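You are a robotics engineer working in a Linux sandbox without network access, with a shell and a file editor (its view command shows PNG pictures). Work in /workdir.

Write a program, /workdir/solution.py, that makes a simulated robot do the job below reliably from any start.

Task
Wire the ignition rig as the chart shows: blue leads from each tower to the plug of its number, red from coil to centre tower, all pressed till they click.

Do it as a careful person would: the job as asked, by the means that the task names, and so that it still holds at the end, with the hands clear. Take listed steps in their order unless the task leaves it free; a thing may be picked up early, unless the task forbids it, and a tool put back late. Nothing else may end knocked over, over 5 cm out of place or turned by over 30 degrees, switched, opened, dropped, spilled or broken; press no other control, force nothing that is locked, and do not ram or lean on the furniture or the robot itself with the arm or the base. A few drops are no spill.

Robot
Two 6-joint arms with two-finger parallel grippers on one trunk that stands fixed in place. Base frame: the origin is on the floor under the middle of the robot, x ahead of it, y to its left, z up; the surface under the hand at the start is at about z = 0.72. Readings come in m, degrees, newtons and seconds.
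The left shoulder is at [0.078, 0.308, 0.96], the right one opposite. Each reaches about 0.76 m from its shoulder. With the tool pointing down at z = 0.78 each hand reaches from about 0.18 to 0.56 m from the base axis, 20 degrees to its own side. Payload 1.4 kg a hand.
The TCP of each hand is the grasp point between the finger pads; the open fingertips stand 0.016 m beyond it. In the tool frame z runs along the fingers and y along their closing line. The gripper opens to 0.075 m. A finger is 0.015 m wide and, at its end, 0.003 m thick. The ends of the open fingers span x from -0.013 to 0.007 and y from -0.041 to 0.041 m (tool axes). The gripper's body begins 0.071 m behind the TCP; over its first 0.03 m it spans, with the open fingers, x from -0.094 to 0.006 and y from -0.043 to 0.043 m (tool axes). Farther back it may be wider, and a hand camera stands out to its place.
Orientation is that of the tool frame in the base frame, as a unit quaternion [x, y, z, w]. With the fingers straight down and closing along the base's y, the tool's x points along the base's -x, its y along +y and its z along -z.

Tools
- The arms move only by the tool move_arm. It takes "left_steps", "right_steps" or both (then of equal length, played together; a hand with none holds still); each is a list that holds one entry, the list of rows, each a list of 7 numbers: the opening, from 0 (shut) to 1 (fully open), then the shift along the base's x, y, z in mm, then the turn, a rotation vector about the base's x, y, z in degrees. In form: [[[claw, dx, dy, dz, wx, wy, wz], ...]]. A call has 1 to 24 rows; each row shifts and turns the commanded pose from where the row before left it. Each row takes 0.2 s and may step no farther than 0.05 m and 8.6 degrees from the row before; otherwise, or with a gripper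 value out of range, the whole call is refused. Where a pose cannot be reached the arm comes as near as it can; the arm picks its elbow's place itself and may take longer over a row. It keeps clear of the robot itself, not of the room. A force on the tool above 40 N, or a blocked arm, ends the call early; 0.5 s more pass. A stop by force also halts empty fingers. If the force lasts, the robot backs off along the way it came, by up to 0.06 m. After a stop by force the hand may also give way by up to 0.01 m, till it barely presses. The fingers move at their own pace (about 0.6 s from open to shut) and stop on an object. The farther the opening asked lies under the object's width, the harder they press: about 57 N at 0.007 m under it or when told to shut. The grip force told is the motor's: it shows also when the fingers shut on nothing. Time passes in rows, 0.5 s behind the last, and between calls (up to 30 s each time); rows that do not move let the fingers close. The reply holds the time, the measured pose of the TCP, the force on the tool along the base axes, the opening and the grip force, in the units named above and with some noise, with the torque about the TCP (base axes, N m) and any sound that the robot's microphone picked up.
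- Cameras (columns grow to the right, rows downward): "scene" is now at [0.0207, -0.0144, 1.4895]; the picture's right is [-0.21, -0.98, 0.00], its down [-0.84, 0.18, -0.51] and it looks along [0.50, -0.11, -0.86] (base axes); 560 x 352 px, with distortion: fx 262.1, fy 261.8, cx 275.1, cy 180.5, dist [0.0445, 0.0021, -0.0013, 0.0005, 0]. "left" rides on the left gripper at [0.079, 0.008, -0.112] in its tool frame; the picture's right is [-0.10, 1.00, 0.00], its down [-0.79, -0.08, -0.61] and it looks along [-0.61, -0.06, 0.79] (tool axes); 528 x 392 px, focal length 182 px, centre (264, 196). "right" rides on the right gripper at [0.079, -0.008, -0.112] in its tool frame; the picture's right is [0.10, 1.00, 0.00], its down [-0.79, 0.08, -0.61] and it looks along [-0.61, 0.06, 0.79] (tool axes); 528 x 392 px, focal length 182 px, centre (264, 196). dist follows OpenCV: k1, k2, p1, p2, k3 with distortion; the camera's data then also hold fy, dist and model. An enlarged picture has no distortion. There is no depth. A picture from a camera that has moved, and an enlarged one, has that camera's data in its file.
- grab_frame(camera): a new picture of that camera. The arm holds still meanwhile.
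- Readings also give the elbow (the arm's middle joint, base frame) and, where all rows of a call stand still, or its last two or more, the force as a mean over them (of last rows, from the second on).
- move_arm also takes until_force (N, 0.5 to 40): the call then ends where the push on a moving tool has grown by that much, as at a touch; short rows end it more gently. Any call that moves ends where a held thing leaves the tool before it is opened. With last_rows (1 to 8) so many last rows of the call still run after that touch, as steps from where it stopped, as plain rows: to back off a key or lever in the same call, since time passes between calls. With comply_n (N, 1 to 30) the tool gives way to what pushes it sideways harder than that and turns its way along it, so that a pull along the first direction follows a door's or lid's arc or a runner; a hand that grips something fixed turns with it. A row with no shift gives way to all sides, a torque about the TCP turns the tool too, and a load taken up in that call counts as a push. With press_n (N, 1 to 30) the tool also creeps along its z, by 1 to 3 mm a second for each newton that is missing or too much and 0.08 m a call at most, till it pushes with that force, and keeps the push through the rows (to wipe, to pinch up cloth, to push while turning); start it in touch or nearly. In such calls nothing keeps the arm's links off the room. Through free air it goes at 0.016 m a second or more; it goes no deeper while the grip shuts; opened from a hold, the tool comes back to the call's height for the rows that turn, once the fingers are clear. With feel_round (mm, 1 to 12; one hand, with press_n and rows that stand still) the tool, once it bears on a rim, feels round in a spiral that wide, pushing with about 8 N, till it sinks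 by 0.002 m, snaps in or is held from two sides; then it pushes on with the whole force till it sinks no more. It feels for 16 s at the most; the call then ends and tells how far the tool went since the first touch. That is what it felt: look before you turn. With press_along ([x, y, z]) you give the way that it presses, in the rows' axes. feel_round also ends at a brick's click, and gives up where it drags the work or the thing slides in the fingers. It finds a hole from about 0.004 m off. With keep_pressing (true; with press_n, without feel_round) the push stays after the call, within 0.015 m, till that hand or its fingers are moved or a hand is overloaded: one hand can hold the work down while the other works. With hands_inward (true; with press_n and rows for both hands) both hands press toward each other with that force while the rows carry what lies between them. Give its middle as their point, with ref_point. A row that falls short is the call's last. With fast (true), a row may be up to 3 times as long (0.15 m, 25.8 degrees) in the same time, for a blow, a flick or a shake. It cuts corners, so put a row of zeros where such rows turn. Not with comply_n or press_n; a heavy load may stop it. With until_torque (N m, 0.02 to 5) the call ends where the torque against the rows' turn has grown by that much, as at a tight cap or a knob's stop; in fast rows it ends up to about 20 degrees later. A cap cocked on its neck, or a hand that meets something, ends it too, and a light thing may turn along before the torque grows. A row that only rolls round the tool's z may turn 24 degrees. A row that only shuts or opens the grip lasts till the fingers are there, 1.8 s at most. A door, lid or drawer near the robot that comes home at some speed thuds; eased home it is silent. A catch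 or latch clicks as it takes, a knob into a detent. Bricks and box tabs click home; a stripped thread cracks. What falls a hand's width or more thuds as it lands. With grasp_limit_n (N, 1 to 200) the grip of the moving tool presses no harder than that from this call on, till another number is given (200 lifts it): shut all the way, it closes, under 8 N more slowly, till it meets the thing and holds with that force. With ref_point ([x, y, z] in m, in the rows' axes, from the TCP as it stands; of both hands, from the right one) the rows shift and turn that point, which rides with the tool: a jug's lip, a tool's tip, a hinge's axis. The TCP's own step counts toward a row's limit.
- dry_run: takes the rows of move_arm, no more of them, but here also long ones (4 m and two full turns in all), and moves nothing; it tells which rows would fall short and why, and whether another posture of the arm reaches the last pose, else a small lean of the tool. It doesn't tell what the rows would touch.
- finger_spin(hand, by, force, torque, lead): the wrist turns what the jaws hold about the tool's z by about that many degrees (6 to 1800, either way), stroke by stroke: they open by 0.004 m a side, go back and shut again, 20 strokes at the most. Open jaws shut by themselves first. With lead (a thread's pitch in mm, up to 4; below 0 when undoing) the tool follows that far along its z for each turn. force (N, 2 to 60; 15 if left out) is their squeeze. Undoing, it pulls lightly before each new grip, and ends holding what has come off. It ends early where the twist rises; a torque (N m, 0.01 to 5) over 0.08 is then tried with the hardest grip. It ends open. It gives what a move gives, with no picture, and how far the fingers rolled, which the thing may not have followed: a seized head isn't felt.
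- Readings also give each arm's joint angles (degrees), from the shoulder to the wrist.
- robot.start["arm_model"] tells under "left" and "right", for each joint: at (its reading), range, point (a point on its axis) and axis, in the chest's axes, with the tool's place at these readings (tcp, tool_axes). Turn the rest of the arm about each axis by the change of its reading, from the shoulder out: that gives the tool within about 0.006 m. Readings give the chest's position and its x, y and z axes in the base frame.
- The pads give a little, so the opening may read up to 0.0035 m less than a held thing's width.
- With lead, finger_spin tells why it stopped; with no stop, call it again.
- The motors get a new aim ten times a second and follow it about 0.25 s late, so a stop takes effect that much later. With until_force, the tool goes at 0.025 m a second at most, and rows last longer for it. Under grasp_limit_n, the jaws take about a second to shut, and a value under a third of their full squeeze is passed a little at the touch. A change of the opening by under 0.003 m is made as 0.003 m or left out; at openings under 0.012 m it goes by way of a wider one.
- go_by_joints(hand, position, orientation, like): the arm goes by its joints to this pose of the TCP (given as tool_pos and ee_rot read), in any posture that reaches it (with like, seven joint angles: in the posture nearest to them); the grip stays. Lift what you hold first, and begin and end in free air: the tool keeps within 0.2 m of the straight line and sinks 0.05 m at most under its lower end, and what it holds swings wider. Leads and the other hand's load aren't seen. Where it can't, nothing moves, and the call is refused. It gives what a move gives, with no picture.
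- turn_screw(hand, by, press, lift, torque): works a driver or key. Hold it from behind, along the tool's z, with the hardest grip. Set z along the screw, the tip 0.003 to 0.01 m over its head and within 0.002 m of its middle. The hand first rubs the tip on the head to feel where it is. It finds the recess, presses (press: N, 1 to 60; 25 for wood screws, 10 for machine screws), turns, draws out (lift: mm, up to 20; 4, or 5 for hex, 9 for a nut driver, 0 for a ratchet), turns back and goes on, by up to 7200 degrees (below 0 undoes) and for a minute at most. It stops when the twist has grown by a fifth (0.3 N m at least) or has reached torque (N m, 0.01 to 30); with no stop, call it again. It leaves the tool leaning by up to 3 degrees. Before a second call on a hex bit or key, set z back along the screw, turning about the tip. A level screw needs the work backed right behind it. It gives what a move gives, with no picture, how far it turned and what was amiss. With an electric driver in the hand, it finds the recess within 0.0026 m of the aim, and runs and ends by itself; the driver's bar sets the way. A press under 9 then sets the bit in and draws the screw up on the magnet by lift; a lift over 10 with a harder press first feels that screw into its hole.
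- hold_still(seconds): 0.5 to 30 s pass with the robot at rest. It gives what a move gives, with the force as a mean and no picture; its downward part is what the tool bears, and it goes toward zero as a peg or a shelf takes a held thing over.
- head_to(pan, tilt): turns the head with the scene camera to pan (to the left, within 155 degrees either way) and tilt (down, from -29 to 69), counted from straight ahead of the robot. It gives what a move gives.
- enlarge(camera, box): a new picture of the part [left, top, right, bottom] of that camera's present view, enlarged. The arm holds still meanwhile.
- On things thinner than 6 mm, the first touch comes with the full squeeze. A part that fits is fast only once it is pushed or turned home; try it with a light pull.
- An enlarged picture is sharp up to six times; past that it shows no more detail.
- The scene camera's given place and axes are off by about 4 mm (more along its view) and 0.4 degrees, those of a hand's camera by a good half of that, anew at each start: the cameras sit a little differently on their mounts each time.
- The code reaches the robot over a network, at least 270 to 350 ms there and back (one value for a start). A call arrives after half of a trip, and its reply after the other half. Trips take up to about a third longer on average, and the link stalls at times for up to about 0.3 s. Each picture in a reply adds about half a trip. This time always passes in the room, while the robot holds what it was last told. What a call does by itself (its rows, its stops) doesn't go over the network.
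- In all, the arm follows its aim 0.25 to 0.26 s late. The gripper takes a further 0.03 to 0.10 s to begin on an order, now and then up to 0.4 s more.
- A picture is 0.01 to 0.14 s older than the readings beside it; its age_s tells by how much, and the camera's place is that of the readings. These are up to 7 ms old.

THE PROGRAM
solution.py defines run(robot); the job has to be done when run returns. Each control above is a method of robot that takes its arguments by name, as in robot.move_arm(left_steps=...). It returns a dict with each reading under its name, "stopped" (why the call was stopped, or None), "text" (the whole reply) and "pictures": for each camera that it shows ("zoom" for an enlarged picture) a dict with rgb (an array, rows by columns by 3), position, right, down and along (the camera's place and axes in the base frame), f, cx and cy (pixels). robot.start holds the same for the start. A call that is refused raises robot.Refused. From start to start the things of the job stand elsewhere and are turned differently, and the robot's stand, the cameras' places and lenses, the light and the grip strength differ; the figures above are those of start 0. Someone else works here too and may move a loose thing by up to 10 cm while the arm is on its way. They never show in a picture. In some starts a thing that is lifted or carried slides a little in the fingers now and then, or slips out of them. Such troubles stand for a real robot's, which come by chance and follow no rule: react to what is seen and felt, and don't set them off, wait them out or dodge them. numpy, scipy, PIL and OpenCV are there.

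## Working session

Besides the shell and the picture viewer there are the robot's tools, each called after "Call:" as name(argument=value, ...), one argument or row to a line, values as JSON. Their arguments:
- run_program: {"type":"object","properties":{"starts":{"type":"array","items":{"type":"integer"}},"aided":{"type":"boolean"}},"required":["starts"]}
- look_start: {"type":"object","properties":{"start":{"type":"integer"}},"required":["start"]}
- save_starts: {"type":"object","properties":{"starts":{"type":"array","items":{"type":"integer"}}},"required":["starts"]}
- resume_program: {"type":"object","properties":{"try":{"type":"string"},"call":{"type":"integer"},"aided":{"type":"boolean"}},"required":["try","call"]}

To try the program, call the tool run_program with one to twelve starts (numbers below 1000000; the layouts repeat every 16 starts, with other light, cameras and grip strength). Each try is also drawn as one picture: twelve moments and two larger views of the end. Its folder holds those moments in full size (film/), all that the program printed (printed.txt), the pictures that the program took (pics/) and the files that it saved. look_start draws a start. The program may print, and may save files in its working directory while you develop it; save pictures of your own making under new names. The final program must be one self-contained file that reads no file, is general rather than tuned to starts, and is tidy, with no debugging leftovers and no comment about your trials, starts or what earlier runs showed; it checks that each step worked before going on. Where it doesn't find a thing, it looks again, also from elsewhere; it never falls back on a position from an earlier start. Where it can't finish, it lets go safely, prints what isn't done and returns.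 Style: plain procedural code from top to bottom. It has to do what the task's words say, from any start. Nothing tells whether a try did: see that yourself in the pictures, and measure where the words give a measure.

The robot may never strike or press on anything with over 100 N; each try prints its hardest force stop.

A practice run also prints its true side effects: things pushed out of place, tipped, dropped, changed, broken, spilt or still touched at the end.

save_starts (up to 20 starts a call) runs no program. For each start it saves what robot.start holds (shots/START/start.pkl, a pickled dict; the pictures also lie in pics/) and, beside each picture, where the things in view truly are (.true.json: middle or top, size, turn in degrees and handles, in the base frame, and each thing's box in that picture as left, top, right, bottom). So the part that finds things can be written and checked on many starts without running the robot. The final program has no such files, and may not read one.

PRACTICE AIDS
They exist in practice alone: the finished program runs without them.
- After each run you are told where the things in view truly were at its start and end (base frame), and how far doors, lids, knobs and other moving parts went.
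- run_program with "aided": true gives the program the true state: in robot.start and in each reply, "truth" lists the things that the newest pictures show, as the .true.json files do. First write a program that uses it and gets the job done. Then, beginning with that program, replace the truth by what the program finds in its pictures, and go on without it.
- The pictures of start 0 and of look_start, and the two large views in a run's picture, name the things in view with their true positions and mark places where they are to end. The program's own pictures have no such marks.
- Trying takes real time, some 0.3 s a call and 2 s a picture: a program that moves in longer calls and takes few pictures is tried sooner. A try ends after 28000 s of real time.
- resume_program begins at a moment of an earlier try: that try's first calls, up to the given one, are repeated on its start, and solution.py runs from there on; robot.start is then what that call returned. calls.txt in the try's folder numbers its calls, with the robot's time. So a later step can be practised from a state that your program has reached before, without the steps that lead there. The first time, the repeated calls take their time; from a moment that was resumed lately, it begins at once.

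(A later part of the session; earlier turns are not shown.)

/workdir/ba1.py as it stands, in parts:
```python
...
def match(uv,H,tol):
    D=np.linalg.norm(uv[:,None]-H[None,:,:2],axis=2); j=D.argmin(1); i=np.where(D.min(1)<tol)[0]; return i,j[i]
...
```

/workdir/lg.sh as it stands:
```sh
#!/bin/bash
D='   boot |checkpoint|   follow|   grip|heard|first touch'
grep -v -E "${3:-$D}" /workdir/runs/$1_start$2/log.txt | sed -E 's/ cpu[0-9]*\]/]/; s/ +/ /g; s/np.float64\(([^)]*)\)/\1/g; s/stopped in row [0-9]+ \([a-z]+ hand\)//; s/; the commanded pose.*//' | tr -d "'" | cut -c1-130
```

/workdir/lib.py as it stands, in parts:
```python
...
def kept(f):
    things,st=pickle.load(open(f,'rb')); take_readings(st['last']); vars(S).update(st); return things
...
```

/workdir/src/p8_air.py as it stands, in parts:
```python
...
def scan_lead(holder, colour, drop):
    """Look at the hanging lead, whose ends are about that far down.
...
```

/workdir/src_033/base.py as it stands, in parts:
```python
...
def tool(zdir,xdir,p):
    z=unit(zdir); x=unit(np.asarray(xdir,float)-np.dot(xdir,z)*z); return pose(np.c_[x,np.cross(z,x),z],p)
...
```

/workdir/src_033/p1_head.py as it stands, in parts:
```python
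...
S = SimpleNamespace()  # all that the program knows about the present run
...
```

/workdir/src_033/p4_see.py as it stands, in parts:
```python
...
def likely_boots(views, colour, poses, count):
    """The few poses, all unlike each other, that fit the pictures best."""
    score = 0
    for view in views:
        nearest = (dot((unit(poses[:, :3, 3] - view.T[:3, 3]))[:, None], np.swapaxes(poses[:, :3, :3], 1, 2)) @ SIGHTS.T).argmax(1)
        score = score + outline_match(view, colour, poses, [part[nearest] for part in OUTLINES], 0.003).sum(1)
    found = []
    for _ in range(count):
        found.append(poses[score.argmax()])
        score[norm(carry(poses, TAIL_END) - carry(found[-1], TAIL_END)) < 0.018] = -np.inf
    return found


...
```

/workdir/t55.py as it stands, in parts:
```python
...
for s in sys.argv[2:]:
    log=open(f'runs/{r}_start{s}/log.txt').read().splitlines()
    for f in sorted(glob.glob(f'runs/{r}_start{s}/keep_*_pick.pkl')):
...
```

View /workdir/v/a.png

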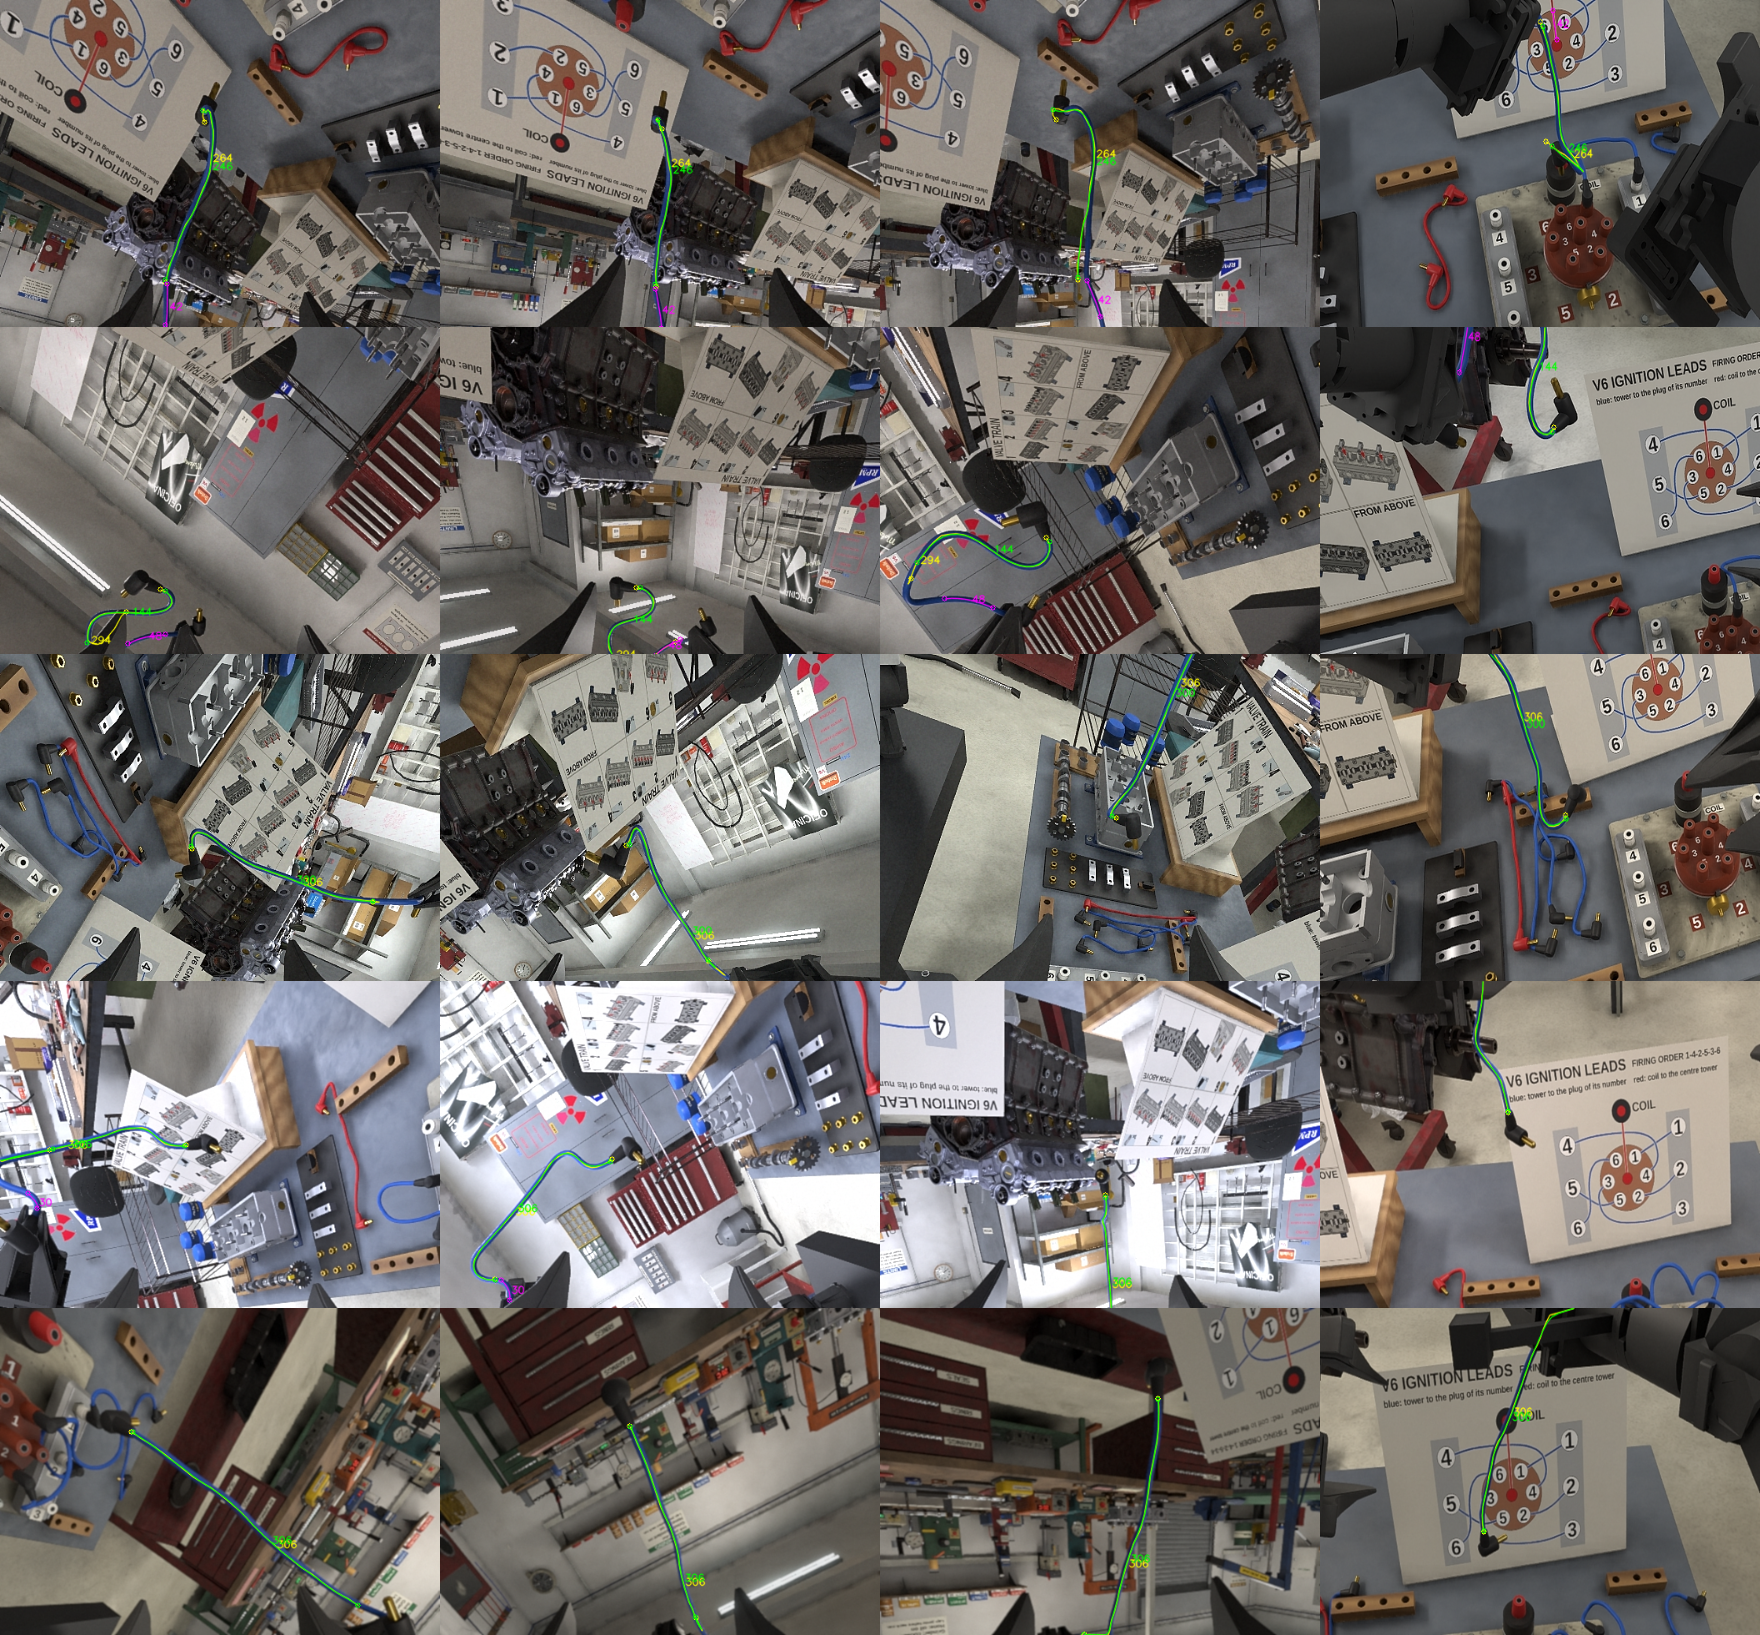

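```bash
cd /workdir && for s in 0 1 2 3 4 5 6 8 9 11 12 15; do echo -n "s$s: "; ./lg.sh 033 $s | awk '/JOB \(/{n=0; printf "\n   J"} /\] pick/{n=0; printf " P"} /regrip/{n=1; printf " RG"} /take cost/{c=$5; if($6=="True")c=c"g"; if(n){printf " %s[%s]",c,substr($1,2)} else printf " f%s",c} /take None/{n++; printf " |"} /closed/{if($4<0.0072||$4>0.0135) printf " miss"} /take tangled/{printf " TANG"} /take in the/{printf " WAY"} /take no grip/{printf " NOGRIP"} /seat failed/{printf " SF"} /seated/{printf " u"}' | sed 's/ u u u/ UNPLUG/g'; echo; done | cut -c1-420
```

```text
s0: 
   J P f4.2g f1.2 | inf[123] 0.3[133] | SF UNPLUG inf[297] inf[307] inf[317] inf[327] inf[336] inf[346] inf[356] inf[367] NOGRIP P f3.9g f2.2 f2.3 miss f2.6 | 7.3g[493] 2.3[502] |
   J P f4.2g f0.0 | 4.4g[642] 2.3[651] miss 3.9g[679] 2.0[689] miss 2.8[717] |
   J P f0.0 | 3.2g[881] 0.8[891] |
   J P f0.2 | 7.6g[1068] 1.7[1078] |
   J P f0.5 | 4.8g[1299] 2.8[1308] |
   J P f0.7
s1: 
   J P WAY P WAY P TANG P TANG P TANG P f0.5 | 0.9[309] |
   J P TANG P f0.2 | TANG P f0.0 | 4.2[609] 3.1g[619] TANG P f1.7 | 2.7g[698] 1.4[708] |
   J P f0.0 | 2.1g[871] 1.3[881] miss 1.3[909] |
   J P f4.8g TANG P finf f0.0 | 1.8g[1127] 0.2[1137] | SF inf[1193] 0.8[1203] | SF 2.0[1261] |
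s2: 
   J P TANG P TANG P TANG P f3.0g f2.0 | 1.6[239] |
   J P f1.3 | 1.8[391] miss 2.7[426] | SF
   J P f2.3 | 1.6[688] |
   J P f4.9g WAY P WAY P f4.2g f0.6 | 2.1[1000] |
   J P f0.3 | 1.7[1180] |
   J P P P P P P P P
   J P f1.1
s3: 
   J P WAY P f1.5 | 0.0[161] |
   J P f3.1g f4.6g f1.8 | inf[345] 0.7[355] |
   J P f3.6g f0.7 | 3.8g[557] 1.6[566] | SF
   J P f0.9 | 2.8[786] |
   J P f2.9 | 4.9[957] 3.6[968] |
   J P P TANG P TANG P P f3.2 | 0.0[1233] |
   J P f4.0 f3.5 | 13.8g[1412] inf[1422] 9.7[1432]
s4: 
   J P f6.3 finf f107.4 f10.9g f6.3 | inf[143] 0.9[153] | RG 18.3[189] 9.5g[199] 9.9g[209] 10.2g[219] 8.3g[229] 9.9g[239] 8.1g[250] 9.7g[260] NOGRIP P TANG P WAY P f3.0 | 1.8[413] |
   J P f1.8 | 2.9[595] |
   J P f1.9 | 4.4[758] 4.2g[768] 6.2g[777] 5.4[786] |
   J P f6.8 finf f6.8 f2.5 | 10.7g[954] 15.3[964] inf[974] 10.1[984] 10.3g[994] 11.2[1004] 5.4[1014] miss 8.5[1047] NOGRIP P f5.1g f2.5 | 8.2g[1128] inf[1138] 8.3g[1148] inf[1158] 7.6[1169] | RG 7.3[1197] 19.3g[1207] 7.2[1217] inf[1227] 7.8[1237] | RG 8.0[1268] TANG
s5: 
   J P TANG P f3.4 | 12.5[156] 9.7[166] 11.4g[176] 10.1[186] 7.8[195] 11.8[205] 11.0[215] 12.0[225] NOGRIP P TANG P f1.0 | 3.1g[333] 4.1[343] |
   J P f0.2 | 3.9g[507] 5.5[516] 3.0[526] |
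   J P f0.4 | 12.1[729] 11.5[740] 3.4[751] |
   J P f5.5 f2.0 | 0.0[939] | SF UNPLUG P P P WAY P WAY P f2.7 | 3.8g[1284] inf[1293] 3.2g[1303] inf[1313] 3.5g[1322] inf[1331] 3.8g[1340]
s6: 
   J P f0.4 | 5.8[111] 6.5[121] 11.4g[132] 6.9[142] 5.8[152] | RG 5.7[180] 6.0[190] 7.5g[201] 6.9[211] 7.4g[221] 7.2[231] 6.1[241] | RG 6.2[272] 7.0[282] 7.6[292] 7.6g[303] 7.6[313] 7.9g[323] 6.1[333] | RG 6.0[363] 6.9[373] 6.1[383] 7.7g[393] 7.3g[403] 7.5g[413] 7.6g[423] 7.4[433] | RG 7.5[466] 7.4g[476] 7.0[486] 7.7g[496] 7.7[507] 7.3g[517] 7.0[527] | RG 7.1[559] 7.5g[569] 6.5[579] 7.3[589] 7.1[600] 7.6g[610] 7.6g[6
   J P f0.1 | 9.3g[1197] 6.5[1207] 9.1g[1217] 6.2[1227] 9.0g[1237]
s8: 
   J P f1.3 | 1.7[105] | SF SF 3.3g[149] 1.3[159] |
   J P f0.9 | 8.7[323] 6.5[332] 8.5[341] 10.6g[351] 8.9[361] 8.5g[372] 7.1[382] | SF
   J P P WAY P f4.4g finf f5.8g f1.6 | 4.5[702] 8.0g[712] 11.7[722] 7.0g[734] 11.4[743] 12.0[752] 4.0[762] |
   J P f3.8 | inf[918] 13.6g[928] inf[938] 10.7g[948] 9.1[958] 12.4g[968] 8.0g[979] TANG P f1.2 | 7.0[1057] 8.0[1067] 7.0[1077] 8.4[1088] 7.2[1099] 7.9[1109] 6.9[1119] | RG 6.7[1149] inf[1160] 6.7[1170] 8.3[1180] 6.8[1190] 9.2g[1200] TANG P f2.5 | inf[1280] 13.8[1290]
s9: 
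   J P f4.9g f0.8 | 4.3g[120] 3.3[129] |
   J P f0.6 | 1.7[315] miss 2.7[349] |
   J P P P WAY P f4.9g f0.6 | 2.5g[607] 0.3[617] |
   J P WAY P WAY P f3.4g finf f3.2 | 0.1[887] |
   J P f4.1 f5.1g f2.8g f0.7 | 9.4g[1082] inf[1092] 8.7g[1102] 11.4g[1111] inf[1122] 9.0g[1133] TANG P f4.4g f6.5g f5.0 | 0.9[1229] | RG 0.1[1266] |
   J
s11: 
   J P f0.7 | 0.0[117] |
   J P f3.1 | 3.7[266] miss 4.6g[300] 2.7[309] |
   J P f0.6 | 1.2[482] |
   J P f0.3 | 5.3g[653] 2.9[664] |
   J P f0.4 | 0.4[836] |
   J P f2.9 | TANG P f0.6 | 0.0[1074] |
   J P f3.5 | inf[1244] inf[1254] inf[1264] inf[1274] inf[1284] inf[1293] inf[1303] inf[1313] NOGRIP P P P P P P P P
   J P P P P P P
s12: 
   J P f1.4 | 1.9[117] |
   J P f0.8 | 1.8g[273] inf[283] 1.0[293] |
   J P f104.2 finf finf f104.4 f3.0 | inf[497] 0.3[507] |
   J P P f0.0 | 2.1g[676] 0.1[686] |
   J P f3.4 | 0.2[915] |
   J P finf f7.3 f0.0 | 6.8g[1089] 4.5[1099] |
   J P f4.1 f2.1 | inf[1336] 4.9g[1346] inf[1353] inf[1363] inf[1372] TANG P f0.2 | 0.9[1454]
s15: 
   J P f0.9 | 3.8g[115] inf[125] 3.7g[135] 1.7[145] |
   J P f0.9 | 6.7[291] 2.7[301] 4.1[327] |
   J P f0.0 | 1.9g[494] 0.4[504] |
   J P f1.9 | TANG P f0.3 | 2.5g[742] 0.3[751] |
   J P f3.1 | inf[927] 3.2[937] |
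   J P P f4.9g f0.3 | 3.1[1154] miss 2.9[1189] |
   J P f5.2g f2.3g f0.2 | 2.5g[1364] TANG P P P P P P P P
```

```bash
cd /workdir && cat src/p1_head.py
```

```text
"""Wire the ignition rig: six blue leads from tower to plug, the red one from coil to centre tower.

For each lead one hand lifts it off the bench by its cable. The other hand takes a dangling boot
along its pin, the first hand then takes the second boot likewise, and each hand presses its boot
into its socket. Lengths are in metres and angles in radians unless said otherwise.
"""
from itertools import combinations, permutations
from types import SimpleNamespace

import cv2
import numpy as np
from scipy import ndimage
from scipy.optimize import least_squares
from scipy.spatial import cKDTree
from scipy.spatial.transform import Rotation

cv2.setNumThreads(1)

# ---------------------------------------------------------------- the robot

SIDE = {"left": 1.0, "right": -1.0}
OTHER = {"left": "right", "right": "left"}
JOINT_LOW = np.radians([-100, -88, 22, -88, 2, -118])
JOINT_HIGH = np.radians([100, 118, 170, 88, 178, 118])
TCP_FROM_WRIST = np.array([0.044, 0.0, 0.1663])
FULL_OPENING = 0.075
UP = np.array([0.0, 0.0, 1.0])
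# Balls that wrap a finger: x, y (outward from its pad), z, radius.
FINGER_BALLS = np.array([
    [0.001, 0.0015, 0.0125, 0.0037], [-0.004, 0.0015, 0.0125, 0.0037],
    [0.001, 0.003, 0.004, 0.005], [-0.008, 0.003, 0.004, 0.005],
    [0.000, 0.004, -0.007, 0.007], [-0.013, 0.004, -0.007, 0.007],
    [-0.002, 0.006, -0.021, 0.009], [-0.020, 0.006, -0.021, 0.009],
    [-0.005, 0.009, -0.038, 0.012], [-0.033, 0.009, -0.038, 0.012],
    [-0.008, 0.012, -0.058, 0.015], [-0.041, 0.012, -0.058, 0.015], [-0.074, 0.012, -0.062, 0.015]])
# Balls that wrap the gripper's body, its motors, the camera and its bracket (tool frame).
HAND_BALLS = np.array(
    [[x, y, -0.085, 0.018] for x in (-0.009, -0.044, -0.079) for y in (-0.028, 0.0, 0.028)]
    + [[-0.044, 0.0, z, 0.034] for z in (-0.115, -0.145, -0.175)]
    + [[0.088, 0.0, -0.123, 0.021], [0.052, 0.0, -0.126, 0.013], [0.018, 0.0, -0.126, 0.013]])

# ---------------------------------------------------------------- the bench, in the rig's frame
# The origin is on the floor under the cap's middle and x points at the coil.

TABLE_Z = 0.72
SOCKETS = {"centre tower": (0.0, 0.0, 0.845), "coil": (0.118, 0.0, 0.833)}
for _place, _number in enumerate((1, 4, 2, 5, 3, 6)):  # the firing order, clockwise
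    _angle = np.radians(-30 - 60 * _place)
    SOCKETS["tower %d" % _number] = (0.042 * np.cos(_angle), 0.042 * np.sin(_angle), 0.825)
    SOCKETS["plug %d" % _number] = (0.075 - 0.075 * ((_number - 1) % 3), -0.12 if _number < 4 else 0.12, 0.789)
SOCKETS = {name: np.array(place) for name, place in SOCKETS.items()}
RACK_HOLES = np.array([[x, y, 0.742] for x in (-0.109, 0.211)
                       for y in (0.301, 0.263, 0.225, 0.187, -0.187, -0.225, -0.263)])
LANDMARKS = np.vstack([list(SOCKETS.values()), RACK_HOLES])
TABLE = (-0.167, 0.55, -0.335, 1.3)
# Boxes (x from, x to, y from, y to, top) and upright cylinders (x, y, radius, top).
BOXES = np.array([
    TABLE + (TABLE_Z,), (-0.12, 0.152, -0.15, 0.15, 0.728),
    (-0.112, 0.098, 0.098, 0.142, 0.762), (-0.112, 0.098, -0.142, -0.098, 0.762),
    (-0.122, -0.096, 0.171, 0.317, 0.742), (0.198, 0.224, 0.171, 0.317, 0.742),
    (-0.122, -0.096, -0.279, -0.171, 0.742), (0.198, 0.224, -0.279, -0.171, 0.742),
    (-0.092, -0.05, -0.02, 0.02, 0.765),
    (-0.12, 0.18, 0.355, 0.48, 0.725), (-0.11, 0.17, 0.37, 0.47, 0.76),
    (-0.14, 0.18, 0.5, 1.3, 0.85), (0.19, 0.55, 0.45, 1.3, 0.93), (0.27, 0.55, 0.47, 1.3, 1.1)])
CYLINDERS = np.array([(0.0, 0.0, 0.06, 0.798), (0.0, 0.0, 0.045, 0.806), (0.118, 0.0, 0.027, 0.812)]
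                     + [(x, y, 0.0095, z) for x, y, z in SOCKETS.values()])
CHART_LEAN = 0.22
CHART_HEIGHT = 0.34

S = SimpleNamespace()  # all that the program knows about the present run


# ---------------------------------------------------------------- geometry

def unit(v):
    v = np.asarray(v, float)
    return v / np.maximum(np.linalg.norm(v, axis=-1, keepdims=True), 1e-12)


def norm(v):
    return np.linalg.norm(v, axis=-1)


def dot(a, b):
    return (np.asarray(a) * b).sum(-1)


def turn(axis, angle):
    """Rotation matrices about the coordinate axis 0, 1 or 2."""
    angle = np.asarray(angle, float)
    i, j = (axis + 1) % 3, (axis + 2) % 3
    R = np.zeros(angle.shape + (3, 3))
    R[..., axis, axis] = 1
    R[..., i, i] = R[..., j, j] = np.cos(angle)
    R[..., j, i] = np.sin(angle)
    R[..., i, j] = -R[..., j, i]
    return R


def rotation(vector):
    return Rotation.from_rotvec(vector).as_matrix()


def rotvec(R):
    return Rotation.from_matrix(R).as_rotvec()


def pose(R, p):
    R, p = np.asarray(R, float), np.asarray(p, float)
    T = np.zeros(np.broadcast_shapes(R.shape[:-2], p.shape[:-1]) + (4, 4))
    T[..., :3, :3], T[..., :3, 3], T[..., 3, 3] = R, p, 1
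    return T


def frame(z, x, p):
    """Pose at p with the given z axis and with its x axis as near to x as can be."""
    z = unit(z)
    x = unit(x - dot(x, z)[..., None] * z)
    x, z = np.broadcast_arrays(x, z)
    return pose(np.stack([x, np.cross(z, x), z], -1), p)


def inverse(T):
    R = np.swapaxes(T[..., :3, :3], -1, -2)
    return pose(R, -(R @ T[..., :3, 3:])[..., 0])


def carry(T, points):
    """Points given in the frame T, expressed in the frame that T is given in."""
    points = np.asarray(points, float)
    if points.ndim == 1:
        return T[..., :3, :3] @ points + T[..., :3, 3]
    return points @ np.swapaxes(T[..., :3, :3], -1, -2) + T[..., None, :3, 3]


def shifted(T, shift):
    return pose(T[..., :3, :3], T[..., :3, 3] + shift)


def nudge(six):
    return pose(rotation(six[3:]), six[:3])


def heading(angle):
    return np.stack([np.cos(angle), np.sin(angle), np.zeros_like(angle)], -1)


def arm_chain(hand, q):
    """Tool pose, and the places of shoulder, elbow, wrist and wrist motor, for joint angles q."""
    s = SIDE[hand]
    R = turn(2, -s * q[..., 0])
    shoulder = np.array([0.06, 0.3 * s, 0.96]) + R @ [0.02, 0, 0]
    R = R @ turn(1, q[..., 1])
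    elbow = shoulder + R @ [0, 0, 0.264]
    R = R @ turn(1, q[..., 2] - np.pi / 2)
    wrist = elbow + R @ [0.245, 0, 0.06]
    R = R @ turn(1, q[..., 3])
    centre = wrist + R @ [0.074, 0, 0]
    motor = centre + R @ [0, 0, 0.05]
    R = R @ turn(2, s * (q[..., 4] - np.pi / 2)) @ turn(0, -s * q[..., 5]) @ turn(1, np.pi / 2)
    return pose(R, centre + R @ TCP_FROM_WRIST), shoulder, elbow, wrist, motor


def forward(hand, q):
    return arm_chain(hand, q)[0]


def gravity_load(hand, q):
    """Rough torques (N m) that the arm's own weight puts on its joints."""
    T, _, elbow, wrist, motor = arm_chain(hand, q[..., None, :] + 1e-4 * np.eye(7, 6))
    energy = 9.8 * (1.25 * elbow + 0.7 * wrist + 0.35 * motor + carry(T, [-0.024, 0, -0.12]))[..., 2]
    return (energy[..., 6:] - energy[..., :6]) / 1e-4


def joints_for(hand, T):
    """Joint angles that put the tool at T; NaN where it is out of reach."""
    s = SIDE[hand]
    R = T[..., :3, :3]
    w = T[..., :3, 3] - R @ TCP_FROM_WRIST - [0.06, 0.3 * s, 0.96]
    bearing = np.arctan2(w[..., 1], w[..., 0])
    M = turn(2, -bearing) @ R @ turn(1, -np.pi / 2)
    yaw = np.arcsin(np.clip(M[..., 1, 0], -1, 1))
    pitch = np.arctan2(-M[..., 2, 0], M[..., 0, 0])
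    roll = np.arctan2(-M[..., 1, 2], M[..., 1, 1])
    out = np.hypot(w[..., 0], w[..., 1]) - 0.02 - 0.074 * np.cos(pitch)
    up = w[..., 2] + 0.074 * np.sin(pitch)
    upper, fore = 0.264, np.hypot(0.245, 0.06)
    c = (out ** 2 + up ** 2 - upper ** 2 - fore ** 2) / (2 * upper * fore)
    bend = np.arccos(np.where(np.abs(c) <= 1, c, np.nan))
    q2 = np.arctan2(out, up) - np.arctan2(fore * np.sin(bend), upper + fore * np.cos(bend))
    q3 = bend + np.arctan2(0.06, 0.245)
    return np.stack([-s * bearing, q2, q3, pitch - q2 - q3 + np.pi / 2, np.pi / 2 + s * yaw, -s * roll], -1)


def joint_room(hand, q):
    """How far the true joint angles q are from an end stop or from turning over backward; negative where out of reach."""
    read = q - S.calibration[OFFSETS[hand]]
    slope = read[..., 1] + read[..., 2]
    ahead = 0.264 * np.sin(read[..., 1]) + 0.245 * np.sin(slope) - 0.06 * np.cos(slope) + 0.074 * np.sin(slope + read[..., 3])
    return np.nan_to_num(np.minimum(np.minimum(read - JOINT_LOW, JOINT_HIGH - read).min(-1), 4 * (ahead - 0.06)), nan=-9.0)


# ---------------------------------------------------------------- clearances

def hand_balls(opening):
    finger = FINGER_BALLS + [0, opening / 2, 0, 0]
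    return np.vstack([finger, finger * [1, -1, 1, 1], HAND_BALLS])


def arm_balls(hand, q, opening):
    """Centres and radii of balls that wrap hand and arm; the fingers come first."""
    T, shoulder, elbow, wrist, motor = arm_chain(hand, q)
    balls = hand_balls(opening)
    links = [motor, wrist] + [elbow + t * (wrist - elbow) for t in (0.75, 0.5, 0.25, 0.0)]
    links += [shoulder + t * (elbow - shoulder) for t in (0.7, 0.4)]
    centres = np.concatenate([carry(T, balls[:, :3]), np.stack(links, -2)], -2)
    return centres, np.r_[balls[:, 3], 0.042, 0.048, 0.045, 0.045, 0.05, 0.06, 0.05, 0.05]


def box_distance(dx, dy, dz):
    outside = np.sqrt(np.maximum(dx, 0) ** 2 + np.maximum(dy, 0) ** 2 + np.maximum(dz, 0) ** 2)
    return outside + np.minimum(np.maximum(np.maximum(dx, dy), dz), 0)


def bench_distance(points):
    """Signed distance from base-frame points to the bench and all that stands on it."""
    x, y, z = np.moveaxis(to_rig(points).astype(np.float32), -1, 0)
    d = np.full(x.shape, 1.0, np.float32)
    for x0, x1, y0, y1, top in BOXES.astype(np.float32):
        d = np.minimum(d, box_distance(np.maximum(x0 - x, x - x1), np.maximum(y0 - y, y - y1), z - top))
    near = (np.abs(x - 0.02) < 0.22) & (np.abs(y) < 0.22) & (z < 0.96)
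    xn, yn, zn = x[near][:, None], y[near][:, None], z[near][:, None]
    posts = np.vstack([CYLINDERS] + [np.r_[SOCKETS[name][:2], 0.009, SOCKETS[name][2] + 0.025] for name in S.plugged])
    radial = np.hypot(xn - posts[:, 0], yn - posts[:, 1]) - posts[:, 2]
    d[near] = np.minimum(d[near], box_distance(radial, -1.0, zn - posts[:, 3]).min(-1))
    cx, cy, yaw, half = S.chart
    ahead = (x - cx) * np.cos(yaw) + (y - cy) * np.sin(yaw)
    aside = (y - cy) * np.cos(yaw) - (x - cx) * np.sin(yaw)
    front = (z - TABLE_Z) * np.sin(CHART_LEAN) - ahead * np.cos(CHART_LEAN)
    return np.minimum(d, box_distance(front, np.abs(aside) - half, z - TABLE_Z - CHART_HEIGHT))


def trunk_distance(points):
    """Signed distance to the plate that carries the arms and to the camera's mast."""
    x, y, z = np.moveaxis(points, -1, 0)
    plate = box_distance(np.abs(x - 0.035) - 0.12, np.abs(y) - 0.41, np.abs(z - 0.86) - 0.04)
    return np.minimum(plate, np.hypot(x + 0.03, y) - 0.08)


def room_gaps(hand, q, opening):
    """Gap between each ball of the arm and the fixed things."""
    centres, radii = arm_balls(hand, q, opening)
    d = np.minimum(bench_distance(centres), trunk_distance(centres)) - radii
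    d[..., -2:] = np.maximum(d[..., -2:], 0.05)
    own = norm(centres[..., :-8, None, :] - centres[..., None, -2:, :]).min(-1) - radii[:-8] - 0.045
    d[..., :-8] = np.minimum(d[..., :-8], own)
    return d


def arms_gap(hand, q, opening, other_q, other_opening):
    """Smallest gap between the two arms, both where they are and where the robot reads them to be."""
    gaps = []
    for part in (0, 1):
        a, ra = arm_balls(hand, q - part * S.calibration[OFFSETS[hand]], opening)
        b, rb = arm_balls(OTHER[hand], other_q - part * S.calibration[OFFSETS[OTHER[hand]]], other_opening)
        square = dot(a, a)[..., :, None] + dot(b, b)[..., None, :] - 2 * a @ np.swapaxes(b, -1, -2)
        gaps.append((np.sqrt(np.maximum(square, 0)) - ra[:, None] - rb).min((-1, -2)))
    return np.minimum(*gaps)


def sight_gap(eye, target, centres, radii):
    """By how much the balls miss the line of sight from eye to target."""
    eye, span = np.asarray(eye)[..., None, :], (np.asarray(target) - eye)[..., None, :]
    t = np.clip(dot(centres - eye, span) / dot(span, span), 0, 1)
    return (norm(centres - eye - t[..., None] * span) - radii).min(-1)
```

```bash
cd /workdir && cat > t69.py <<'E'
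from lib import *
import lib
out={}
for a in sys.argv[1:]:
    r,s,ns=a.split(':'); row=[]
    for n in ns.split(','):
        V,holder,colour=kept(f'runs/{r}_start{s}/keep_{int(n):04d}_air.pkl')
        lib.views_of_lead=lambda *a:V
        boots,points,t=scan_lead(holder,colour,0.1)
        out[r,s,n]=(boots,points)
        H=tool(holder)@S.held[holder]
        row.append('h%.0f>'%np.degrees(np.arcsin(-H[2,0]))+' '.join('p%.0f t%.0f d%.2f'%(np.degrees(np.arcsin(B[2,2])),np.degrees(np.arcsin(-B[2,0])),H[2,3]-B[2,3]) for B in boots))
    print(s,' | '.join(row),flush=True)
E
(python3 t69.py 033:3:1411,1431 033:4:188,198,228 033:4:953,983,1013 033:4:1127,1168,1196 033:5:155,194,214 033:5:728,750 033:6:110,151,240 033:6:1196,1226 > /tmp/a1 &
python3 t69.py 033:8:322,331,381 033:8:701,742,761 033:8:927,957,978 033:8:1056,1118 033:9:1081,1110 033:12:1335,1345,1371 033:5:1283,1321 033:0:122,132 > /tmp/a2; wait); cat /tmp/a1 /tmp/a2
```

```text
3 h-35>p63 t-24 d0.26 | h-24>p62 t-28 d0.27
4 h-22>p-26 t-59 d0.13 | h4>p-18 t-56 d0.14 | h-5>p-30 t-38 d0.08
4 h-15>p-50 t-40 d0.11 | h-18>p-16 t-73 d0.17 | h-11>p-50 t-36 d0.09
4 h-7>p17 t-55 d0.16 | h-6>p13 t-68 d0.16 | h-7>p13 t-65 d0.16
5 h-11>p72 t-16 d0.22 | h-5>p83 t-4 d0.23 | h-2>p81 t-8 d0.23
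5 h-21>p72 t-11 d0.23 | h15>p64 t-22 d0.18
6 h-22>p-68 t-17 d0.21 | h-2>p-68 t-17 d0.19 | h4>p-70 t-15 d0.18
6 h-18>p-61 t-28 d0.24 | h9>p-61 t-15 d0.17
8 h-15>p54 t-17 d0.26 | h-9>p56 t-16 d0.25 | h2>p52 t-20 d0.23
8 h-13>p40 t-50 d0.20 | h68>p50 t-40 d0.16 | h-13>p38 t-52 d0.20
8 h4>p-39 t-50 d0.21 | h14>p-50 t-40 d0.19 | h-12>p-46 t-43 d0.22
8 h-5>p-47 t-43 d0.23 | h-9>p-48 t-42 d0.22
9 h-21>p19 t-69 d0.18 | h13>p26 t-62 d0.13
12 h-16>p20 t-68 d0.21 | h-23>p30 t-53 d0.18 | h4>p17 t-73 d0.19Traceback (most recent call last):
  File "/workdir/t69.py", line 7, in <module>
    V,holder,colour=kept(f'runs/{r}_start{s}/keep_{int(n):04d}_air.pkl')
                    ~~~~^^^^^^^^^^^^^^^^^^^^^^^^^^^^^^^^^^^^^^^^^^^^^^^^
  File "/workdir/lib.py", line 36, in kept
    things,st=pickle.load(open(f,'rb')); take_readings(st['last']); vars(S).update(st); return things
                          ~~~~^^^^^^^^
FileNotFoundError: [Errno 2] No such file or directory: 'runs/033_start5/keep_1283_air.pkl'
```

```bash
cd /workdir && cat > t70.py <<'E'
# cache offline scans: python3 t70.py run starts...
from lib import *
import lib,re
r=sys.argv[1]
for s in sys.argv[2:]:
    out=[];job=None;seq=0;count=0
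    for line in open(f'runs/{r}_start{s}/log.txt'):
        m=re.match(r'\[(\d+) ',line)
        if 'JOB (' in line: job=eval(line[line.index('('):])
        if 'take None' in line or 'regrip' in line or '] pick' in line: seq+=1;count=0
        if '] scan' in line and 'tangled' not in line:
            count+=1
            if count>3 or (s=='6' and 2<seq<12): continue
            n=int(m.group(1))
            V,holder,colour=kept(f'runs/{r}_start{s}/keep_{n:04d}_air.pkl')
            if holder not in S.held and count>1: continue
            lib.views_of_lead=lambda *a:V
            boots,points,t=scan_lead(holder,colour,0.1)
            st=dict(vars(S)); st['last']={k:v for k,v in S.last.items() if k!='pictures'}
            out.append(dict(s=s,n=n,seq=seq,job=job,holder=holder,colour=colour,boots=boots,points=points,state=pickle.dumps(st)))
    pickle.dump(out,open(f'runs/scans_{r}_{s}.pkl','wb')); print(s,len(out),flush=True)
E
(python3 t70.py 033 0 1 2 3 4 5 > /tmp/a1 2>&1 & python3 t70.py 033 6 8 9 11 12 15 > /tmp/a2 2>&1 &) ; sed -n 1,219p src/p4_see.py
```

```text
# ---------------------------------------------------------------- seeing boots
# A boot's frame has its origin in the middle of the barrel, z along the pin and the tail toward -x.

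PIN_TIP = np.array([0.0, 0.0, 0.028])
PIN_MIDDLE = np.array([0.0, 0.0, 0.02])
TAIL_END = np.array([-0.023, 0.0, -0.0045])
BOOT_TOP = np.array([0.0, 0.0, -0.012])
BARREL_BASE = 0.012
PITCH = 0.00025  # of the grid on which a socket's top is searched
BODY, BRASS, CABLE = range(3)


def rings(axis, through, profile):
    """Points on circles about a line along a coordinate axis; the profile lists station and radius."""
    a = np.linspace(0, 2 * np.pi, 24, endpoint=False)
    points = [np.roll(np.c_[0 * a + station, r * np.cos(a), r * np.sin(a)], axis, 1) for station, r in profile]
    return np.vstack(points) + through


# Each part: its colour, its surface, and how many points mark its outline.
BOOT_PARTS = (
    (BODY, rings(2, 0, [(-0.012, 0.007), (-0.009, 0.0085), (0.0105, 0.0085), (0.012, 0.008)]), 40),
    (BODY, rings(0, TAIL_END * UP, [(0.0, 0.0062), (-0.008, 0.006), (-0.023, 0.0044)]), 28),
    (BRASS, rings(2, 0, [(0.012, 0.0028), (0.0265, 0.0028), (0.028, 0.0018)]), 36),
    (CABLE, rings(0, TAIL_END * UP, [(-0.023, 0.0029), (-0.029, 0.0029)]), 16))
OUTLINE_COLOUR = np.concatenate([[colour] * count for colour, _, count in BOOT_PARTS])


def spread_directions(count):
    k = np.arange(count) + 0.5
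    z = 1 - 2 * k / count
    return heading(2.399963 * k) * np.sqrt(1 - z * z)[:, None] + z[:, None] * UP


def colours(view):
    """How blue, how red, how brassy and how dark each pixel is."""
    if not hasattr(view, "colours"):
        r, g, b = np.moveaxis(np.log(cv2.GaussianBlur(view.rgb.astype(np.float32), (0, 0), 0.7) + 6), -1, 0)
        view.colours = {
            "blue": np.clip((b - r - 0.3) / 0.5, 0, 1) * np.clip((b - g - 0.12) / 0.12, 0, 1),
            "red": np.clip((r - g - 0.25) / 0.55, 0, 1) * np.clip((b - g + 0.2 * (r - g) + 0.04) / 0.08, 0, 1),
            "brass": np.clip((g - b - 0.2) / 0.35, 0, 1) * np.clip((0.55 * (g - b) - (r - g) + 0.04) / 0.08, 0, 1),
            "dark": np.clip((5.2 - np.maximum(np.maximum(r, g), b)) / 0.7, 0, 3)}
    return view.colours


def boot_outline(sight):
    """Points on a boot's outline as seen along sight, their outward normals, and which of them show."""
    across = frame(sight, np.roll(sight, 1) * [1, -2, 3] + 0.01, np.zeros(3))[:3, :2]
    canvas = np.full((160, 160), -1, np.int16)
    points, normals = [], []
    for k in sorted(range(4), key=lambda k: -[0, 0, sight[2], -sight[0]][k]):
        hull = cv2.convexHull((BOOT_PARTS[k][1] @ across * 2000 + 80).astype(np.float32))
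        cv2.fillConvexPoly(canvas, (hull * 16).astype(np.int32), BOOT_PARTS[k][0], shift=4)
    for _, surface, count in BOOT_PARTS:
        loop = surface[cv2.convexHull((surface @ across * 2000).astype(np.float32), returnPoints=False)[:, 0]]
        loop = np.vstack([loop, loop[:1]])
        gone = np.r_[0, np.cumsum(norm(np.diff(loop @ across, axis=0)))]
        at = (np.arange(count) + 0.5) / count * gone[-1]
        points.append(np.stack([np.interp(at, gone, c) for c in loop.T], -1))
        normals.append(unit(np.cross(np.diff(loop, axis=0)[np.searchsorted(gone, at) - 1], sight)))
    points, normals = np.vstack(points), np.vstack(normals)
    within, beyond = (canvas[tuple(np.rint((points + d * normals) @ across * 2000 + 80).astype(int).T[::-1])]
                      for d in (-0.0008, 0.0008))
    cut_end = (points[:, 0] < -0.0285)
    return points, normals, (within == OUTLINE_COLOUR) & (beyond != OUTLINE_COLOUR) & ~cut_end


SIGHTS = spread_directions(400)
OUTLINES = [np.array(part) for part in zip(*map(boot_outline, SIGHTS))]


def outline_match(view, colour, poses, outline, reach):
    """For each pose and outline point, how clearly the picture changes colour there (at most 1)."""
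    maps = colours(view)
    layers = np.dstack([maps["dark" if colour == "blue" else "red"], maps["brass"], maps[colour]])
    points, normals, shown = outline
    local = (inverse(view.T) @ poses).astype(np.float32)
    values = []
    for d in (-min(reach, 0.002), reach):
        p = (points + d * normals).astype(np.float32) @ np.swapaxes(local[:, :3, :3], 1, 2) + local[:, None, :3, 3]
        pixels = view.centre.astype(np.float32) + view.f * p[..., :2] / np.maximum(p[..., 2:], 0.01)
        values.append(sample(layers, pixels, np.nan)[:, np.arange(len(OUTLINE_COLOUR)), OUTLINE_COLOUR])
    return np.nan_to_num(np.clip(np.minimum(values[0] - values[1], 2 * values[0] - 0.4), -0.3, 1)) * shown


def likely_boots(views, colour, poses, count):
    """The few poses, all unlike each other, that fit the pictures best."""
    score = 0
    for view in views:
        nearest = (dot((unit(poses[:, :3, 3] - view.T[:3, 3]))[:, None], np.swapaxes(poses[:, :3, :3], 1, 2)) @ SIGHTS.T).argmax(1)
        score = score + outline_match(view, colour, poses, [part[nearest] for part in OUTLINES], 0.003).sum(1)
    found = []
    for _ in range(count):
        found.append(poses[score.argmax()])
        score[norm(carry(poses, TAIL_END) - carry(found[-1], TAIL_END)) < 0.018] = -np.inf
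    return found


def fit_boot(views, colour, start, spread, trust=None, pivot=np.zeros(3)):
    """Refine a boot's pose; the first view counts as exact and the others may be off a little.

    Spread is how far to search along and about the boot's own axes through the pivot, and trust how far it may stray.
    Gives the pose and, for each view, the share of the outline that was found and how far off the view is.
    """
    slack = np.repeat([0.0015 if view.camera == views[0].camera else 0.003 for view in views[1:]], 3)
    trust = np.r_[np.full(6, 9.0) if trust is None else trust, slack]
    mean, covariance = np.zeros(len(trust)), np.diag(np.r_[spread, slack] ** 2)
    for reach in np.geomspace(0.003, 0.0006, 14):
        tries = S.random.multivariate_normal(mean, covariance, 260, method="cholesky")
        tries[0] = mean
        poses = start @ pose(rotation(tries[:, 3:6]), tries[:, :3] + pivot) @ pose(np.eye(3), -pivot)
        score, shares = -0.7 * dot(tries / trust, tries / trust), []
        for k, view in enumerate(views):
            outline = boot_outline(unit(poses[0, :3, 3] - view.T[:3, 3]) @ poses[0, :3, :3])
            moved = shifted(poses, tries[:, 3 + 3 * k:6 + 3 * k] * (k > 0))
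            match = outline_match(view, colour, moved, outline, max(reach, 1.3 * depth(view, start[:3, 3]) / view.f)).sum(1)
            score = score + match
            shares.append(match[0] / outline[2].sum())
        best = tries[np.argsort(-score)[:26]]
        covariance = 0.35 * covariance + 0.65 * (best - mean).T @ (best - mean) / len(best)
        mean = best.mean(0)
    return start @ shifted(nudge(mean[:6]), pivot) @ pose(np.eye(3), -pivot), np.array(shares), np.r_[0, 0, 0, mean[6:]].reshape(-1, 3)


def brass_rays(view):
    """Lines of sight to the brassy spots of a picture that have the size of a pin."""
    _, _, stats, centres = cv2.connectedComponentsWithStats((colours(view)["brass"] > 0.4).astype(np.uint8))
    area = stats[1:, cv2.CC_STAT_AREA] / view.scale ** 2
    order = np.argsort(-area)
    return rays(view, centres[1:][order[(area[order] > 5e-6) & (area[order] < 3e-4)][:80]])


def colour_near(views, places, kind, reach):
    """The share of the pictures that show a colour near each place; a place outside a picture counts half."""
    total = 0.0
    for view in views:
        apart = cv2.distanceTransform((colours(view)[kind] < 0.5).astype(np.uint8), cv2.DIST_L2, 3)
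        got = sample(apart, project(view, places), np.nan) * depth(view, places) / view.f
        total = total + np.nan_to_num(np.exp(-(got / reach) ** 4), nan=0.5)
    return total / len(views)


def find_pins(views, colour, region):
    """Places in a region where the pictures agree on a brassy spot near a lead, the likeliest first."""
    eyes, sights = [view.T[:3, 3] for view in views], [brass_rays(view) for view in views]
    places = [np.zeros((0, 3))]
    for i, j in combinations(range(len(views)), 2):
        a, b, span = sights[i][:, None], sights[j], eyes[j] - eyes[i]
        c = dot(a, b)
        on_a = eyes[i] + a * ((dot(a, span) - c * dot(b, span)) / (1.000001 - c * c))[..., None]
        on_b = eyes[j] + b * dot(on_a - eyes[j], b)[..., None]
        places.append(((on_a + on_b) / 2)[(np.abs(c) < 0.96) & (norm(on_a - on_b) < 0.009)])
    places = np.vstack(places)
    places, pins = places[region(places)], []
    score = (colour_near(views, places, "brass", 0.009) + colour_near(views, places, colour, 0.055)
             + colour_near(views, places, "dark" if colour == "blue" else "red", 0.018))
    while len(places) and score.max() > 1.8:
        group = norm(places - places[score.argmax()]) < 0.012
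        pins.append(places[group].mean(0))
        places, score = places[~group], score[~group]
    return pins


def ring_templates(scale):
    """What the edges of a socket's hole, sleeve and top look like from above: by direction, and in all."""
    x, y = np.meshgrid(*[np.arange(-44, 45) * PITCH / scale] * 2)
    r, angle = np.hypot(x, y), np.arctan2(y, x)
    band = sum(weight * np.exp(-((r - radius) / 0.0004) ** 2) / radius for radius, weight in ((0.0039, 1.0), (0.0047, 0.6), (0.00905, 0.8)))
    return [(band * part / band.sum()).astype(np.float32) for part in (np.cos(2 * angle), np.sin(2 * angle), 1.0)]


RING_SCALES = np.linspace(0.944, 1.056, 9)
RINGS = [ring_templates(scale) for scale in RING_SCALES]


def peak(score, within):
    """Weights that average over the places whose score is near the best."""
    weight = np.maximum(score - score.max() + within, 0)
    return weight / weight.sum()


def find_hole(view, guess, reach, boots=()):
    """Where a socket's hole is, with the range taken from its size, and how clearly it shows (at most 0.8) past the boots."""
    steps = np.arange(-95, 96) * PITCH
    grid = guess + np.stack(np.broadcast_arrays(steps, steps[:, None], 0.0), -1)
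    free = 1 - cv2.erode((view.rgb.min(2) > 248).astype(np.uint8), np.ones((7, 7), np.uint8))
    for B in boots:
        for _, surface, _ in BOOT_PARTS:
            cv2.fillConvexPoly(free, cv2.convexHull(project(view, carry(B, surface)).astype(np.int32)), 0)
    pixels = project(view, grid)
    shown = cv2.erode(sample(free.astype(np.float32), pixels), np.ones((5, 5)))
    flat = cv2.GaussianBlur(sample(np.log(view.rgb.astype(np.float32) + 25), pixels), (0, 0), 0.8)
    gx, gy = (cv2.Sobel(flat, -1, *order, scale=0.125) for order in ((1, 0), (0, 1)))
    weight = shown / (dot(gx, gx) + dot(gy, gy) + 0.001)
    images = weight * (dot(gx, gx) - dot(gy, gy)), 2 * weight * dot(gx, gy), shown
    cosine, sine, seen = np.swapaxes([[cv2.filter2D(image, -1, part) for image, part in zip(images, ring)] for ring in RINGS], 0, 1)
    score = (cosine + sine) / (seen + 0.25) * (norm(grid - guess) < reach)
    weight, eye = peak(score, 0.04), view.T[:3, 3]
    return eye + (np.tensordot(weight.sum(0), grid, 2) - eye) / (weight.sum((1, 2)) @ RING_SCALES), score.max()


def centre_pin(view, colour, B):
    """The shift across the line of sight that lays a boot's pin on its picture, and the share of its outline that is found."""
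    sight = unit(carry(B, PIN_TIP) - view.T[:3, 3])
    steps = np.arange(-12, 13) * 0.0002
    shifts = np.stack(np.meshgrid(steps, steps), -1).reshape(-1, 2) @ frame(sight, B[:3, 0], sight)[:3, :2].T
    outline = boot_outline(sight @ B[:3, :3])
    weight = np.where(OUTLINE_COLOUR == BRASS, 1.0, 0.03) * outline[2]
    score = sum(outline_match(view, colour, shifted(B, shifts), outline, reach) for reach in (0.0004, 0.0009)) @ weight / (2 * weight.sum())
    return peak(score - 6000 * dot(shifts, shifts), 0.05) @ shifts, score.max()


def boot_views(hand, B, margin):
    """Close pictures of a boot from a hand's camera and from each other camera that sees it."""
    others = [camera for camera in ("scene", OTHER[hand]) if in_sight(camera, carry(B, PIN_TIP / 2))]
    return [look(camera, carry(B, np.array([PIN_TIP, TAIL_END, -PIN_TIP / 2])), margin) for camera in [hand] + others]
```

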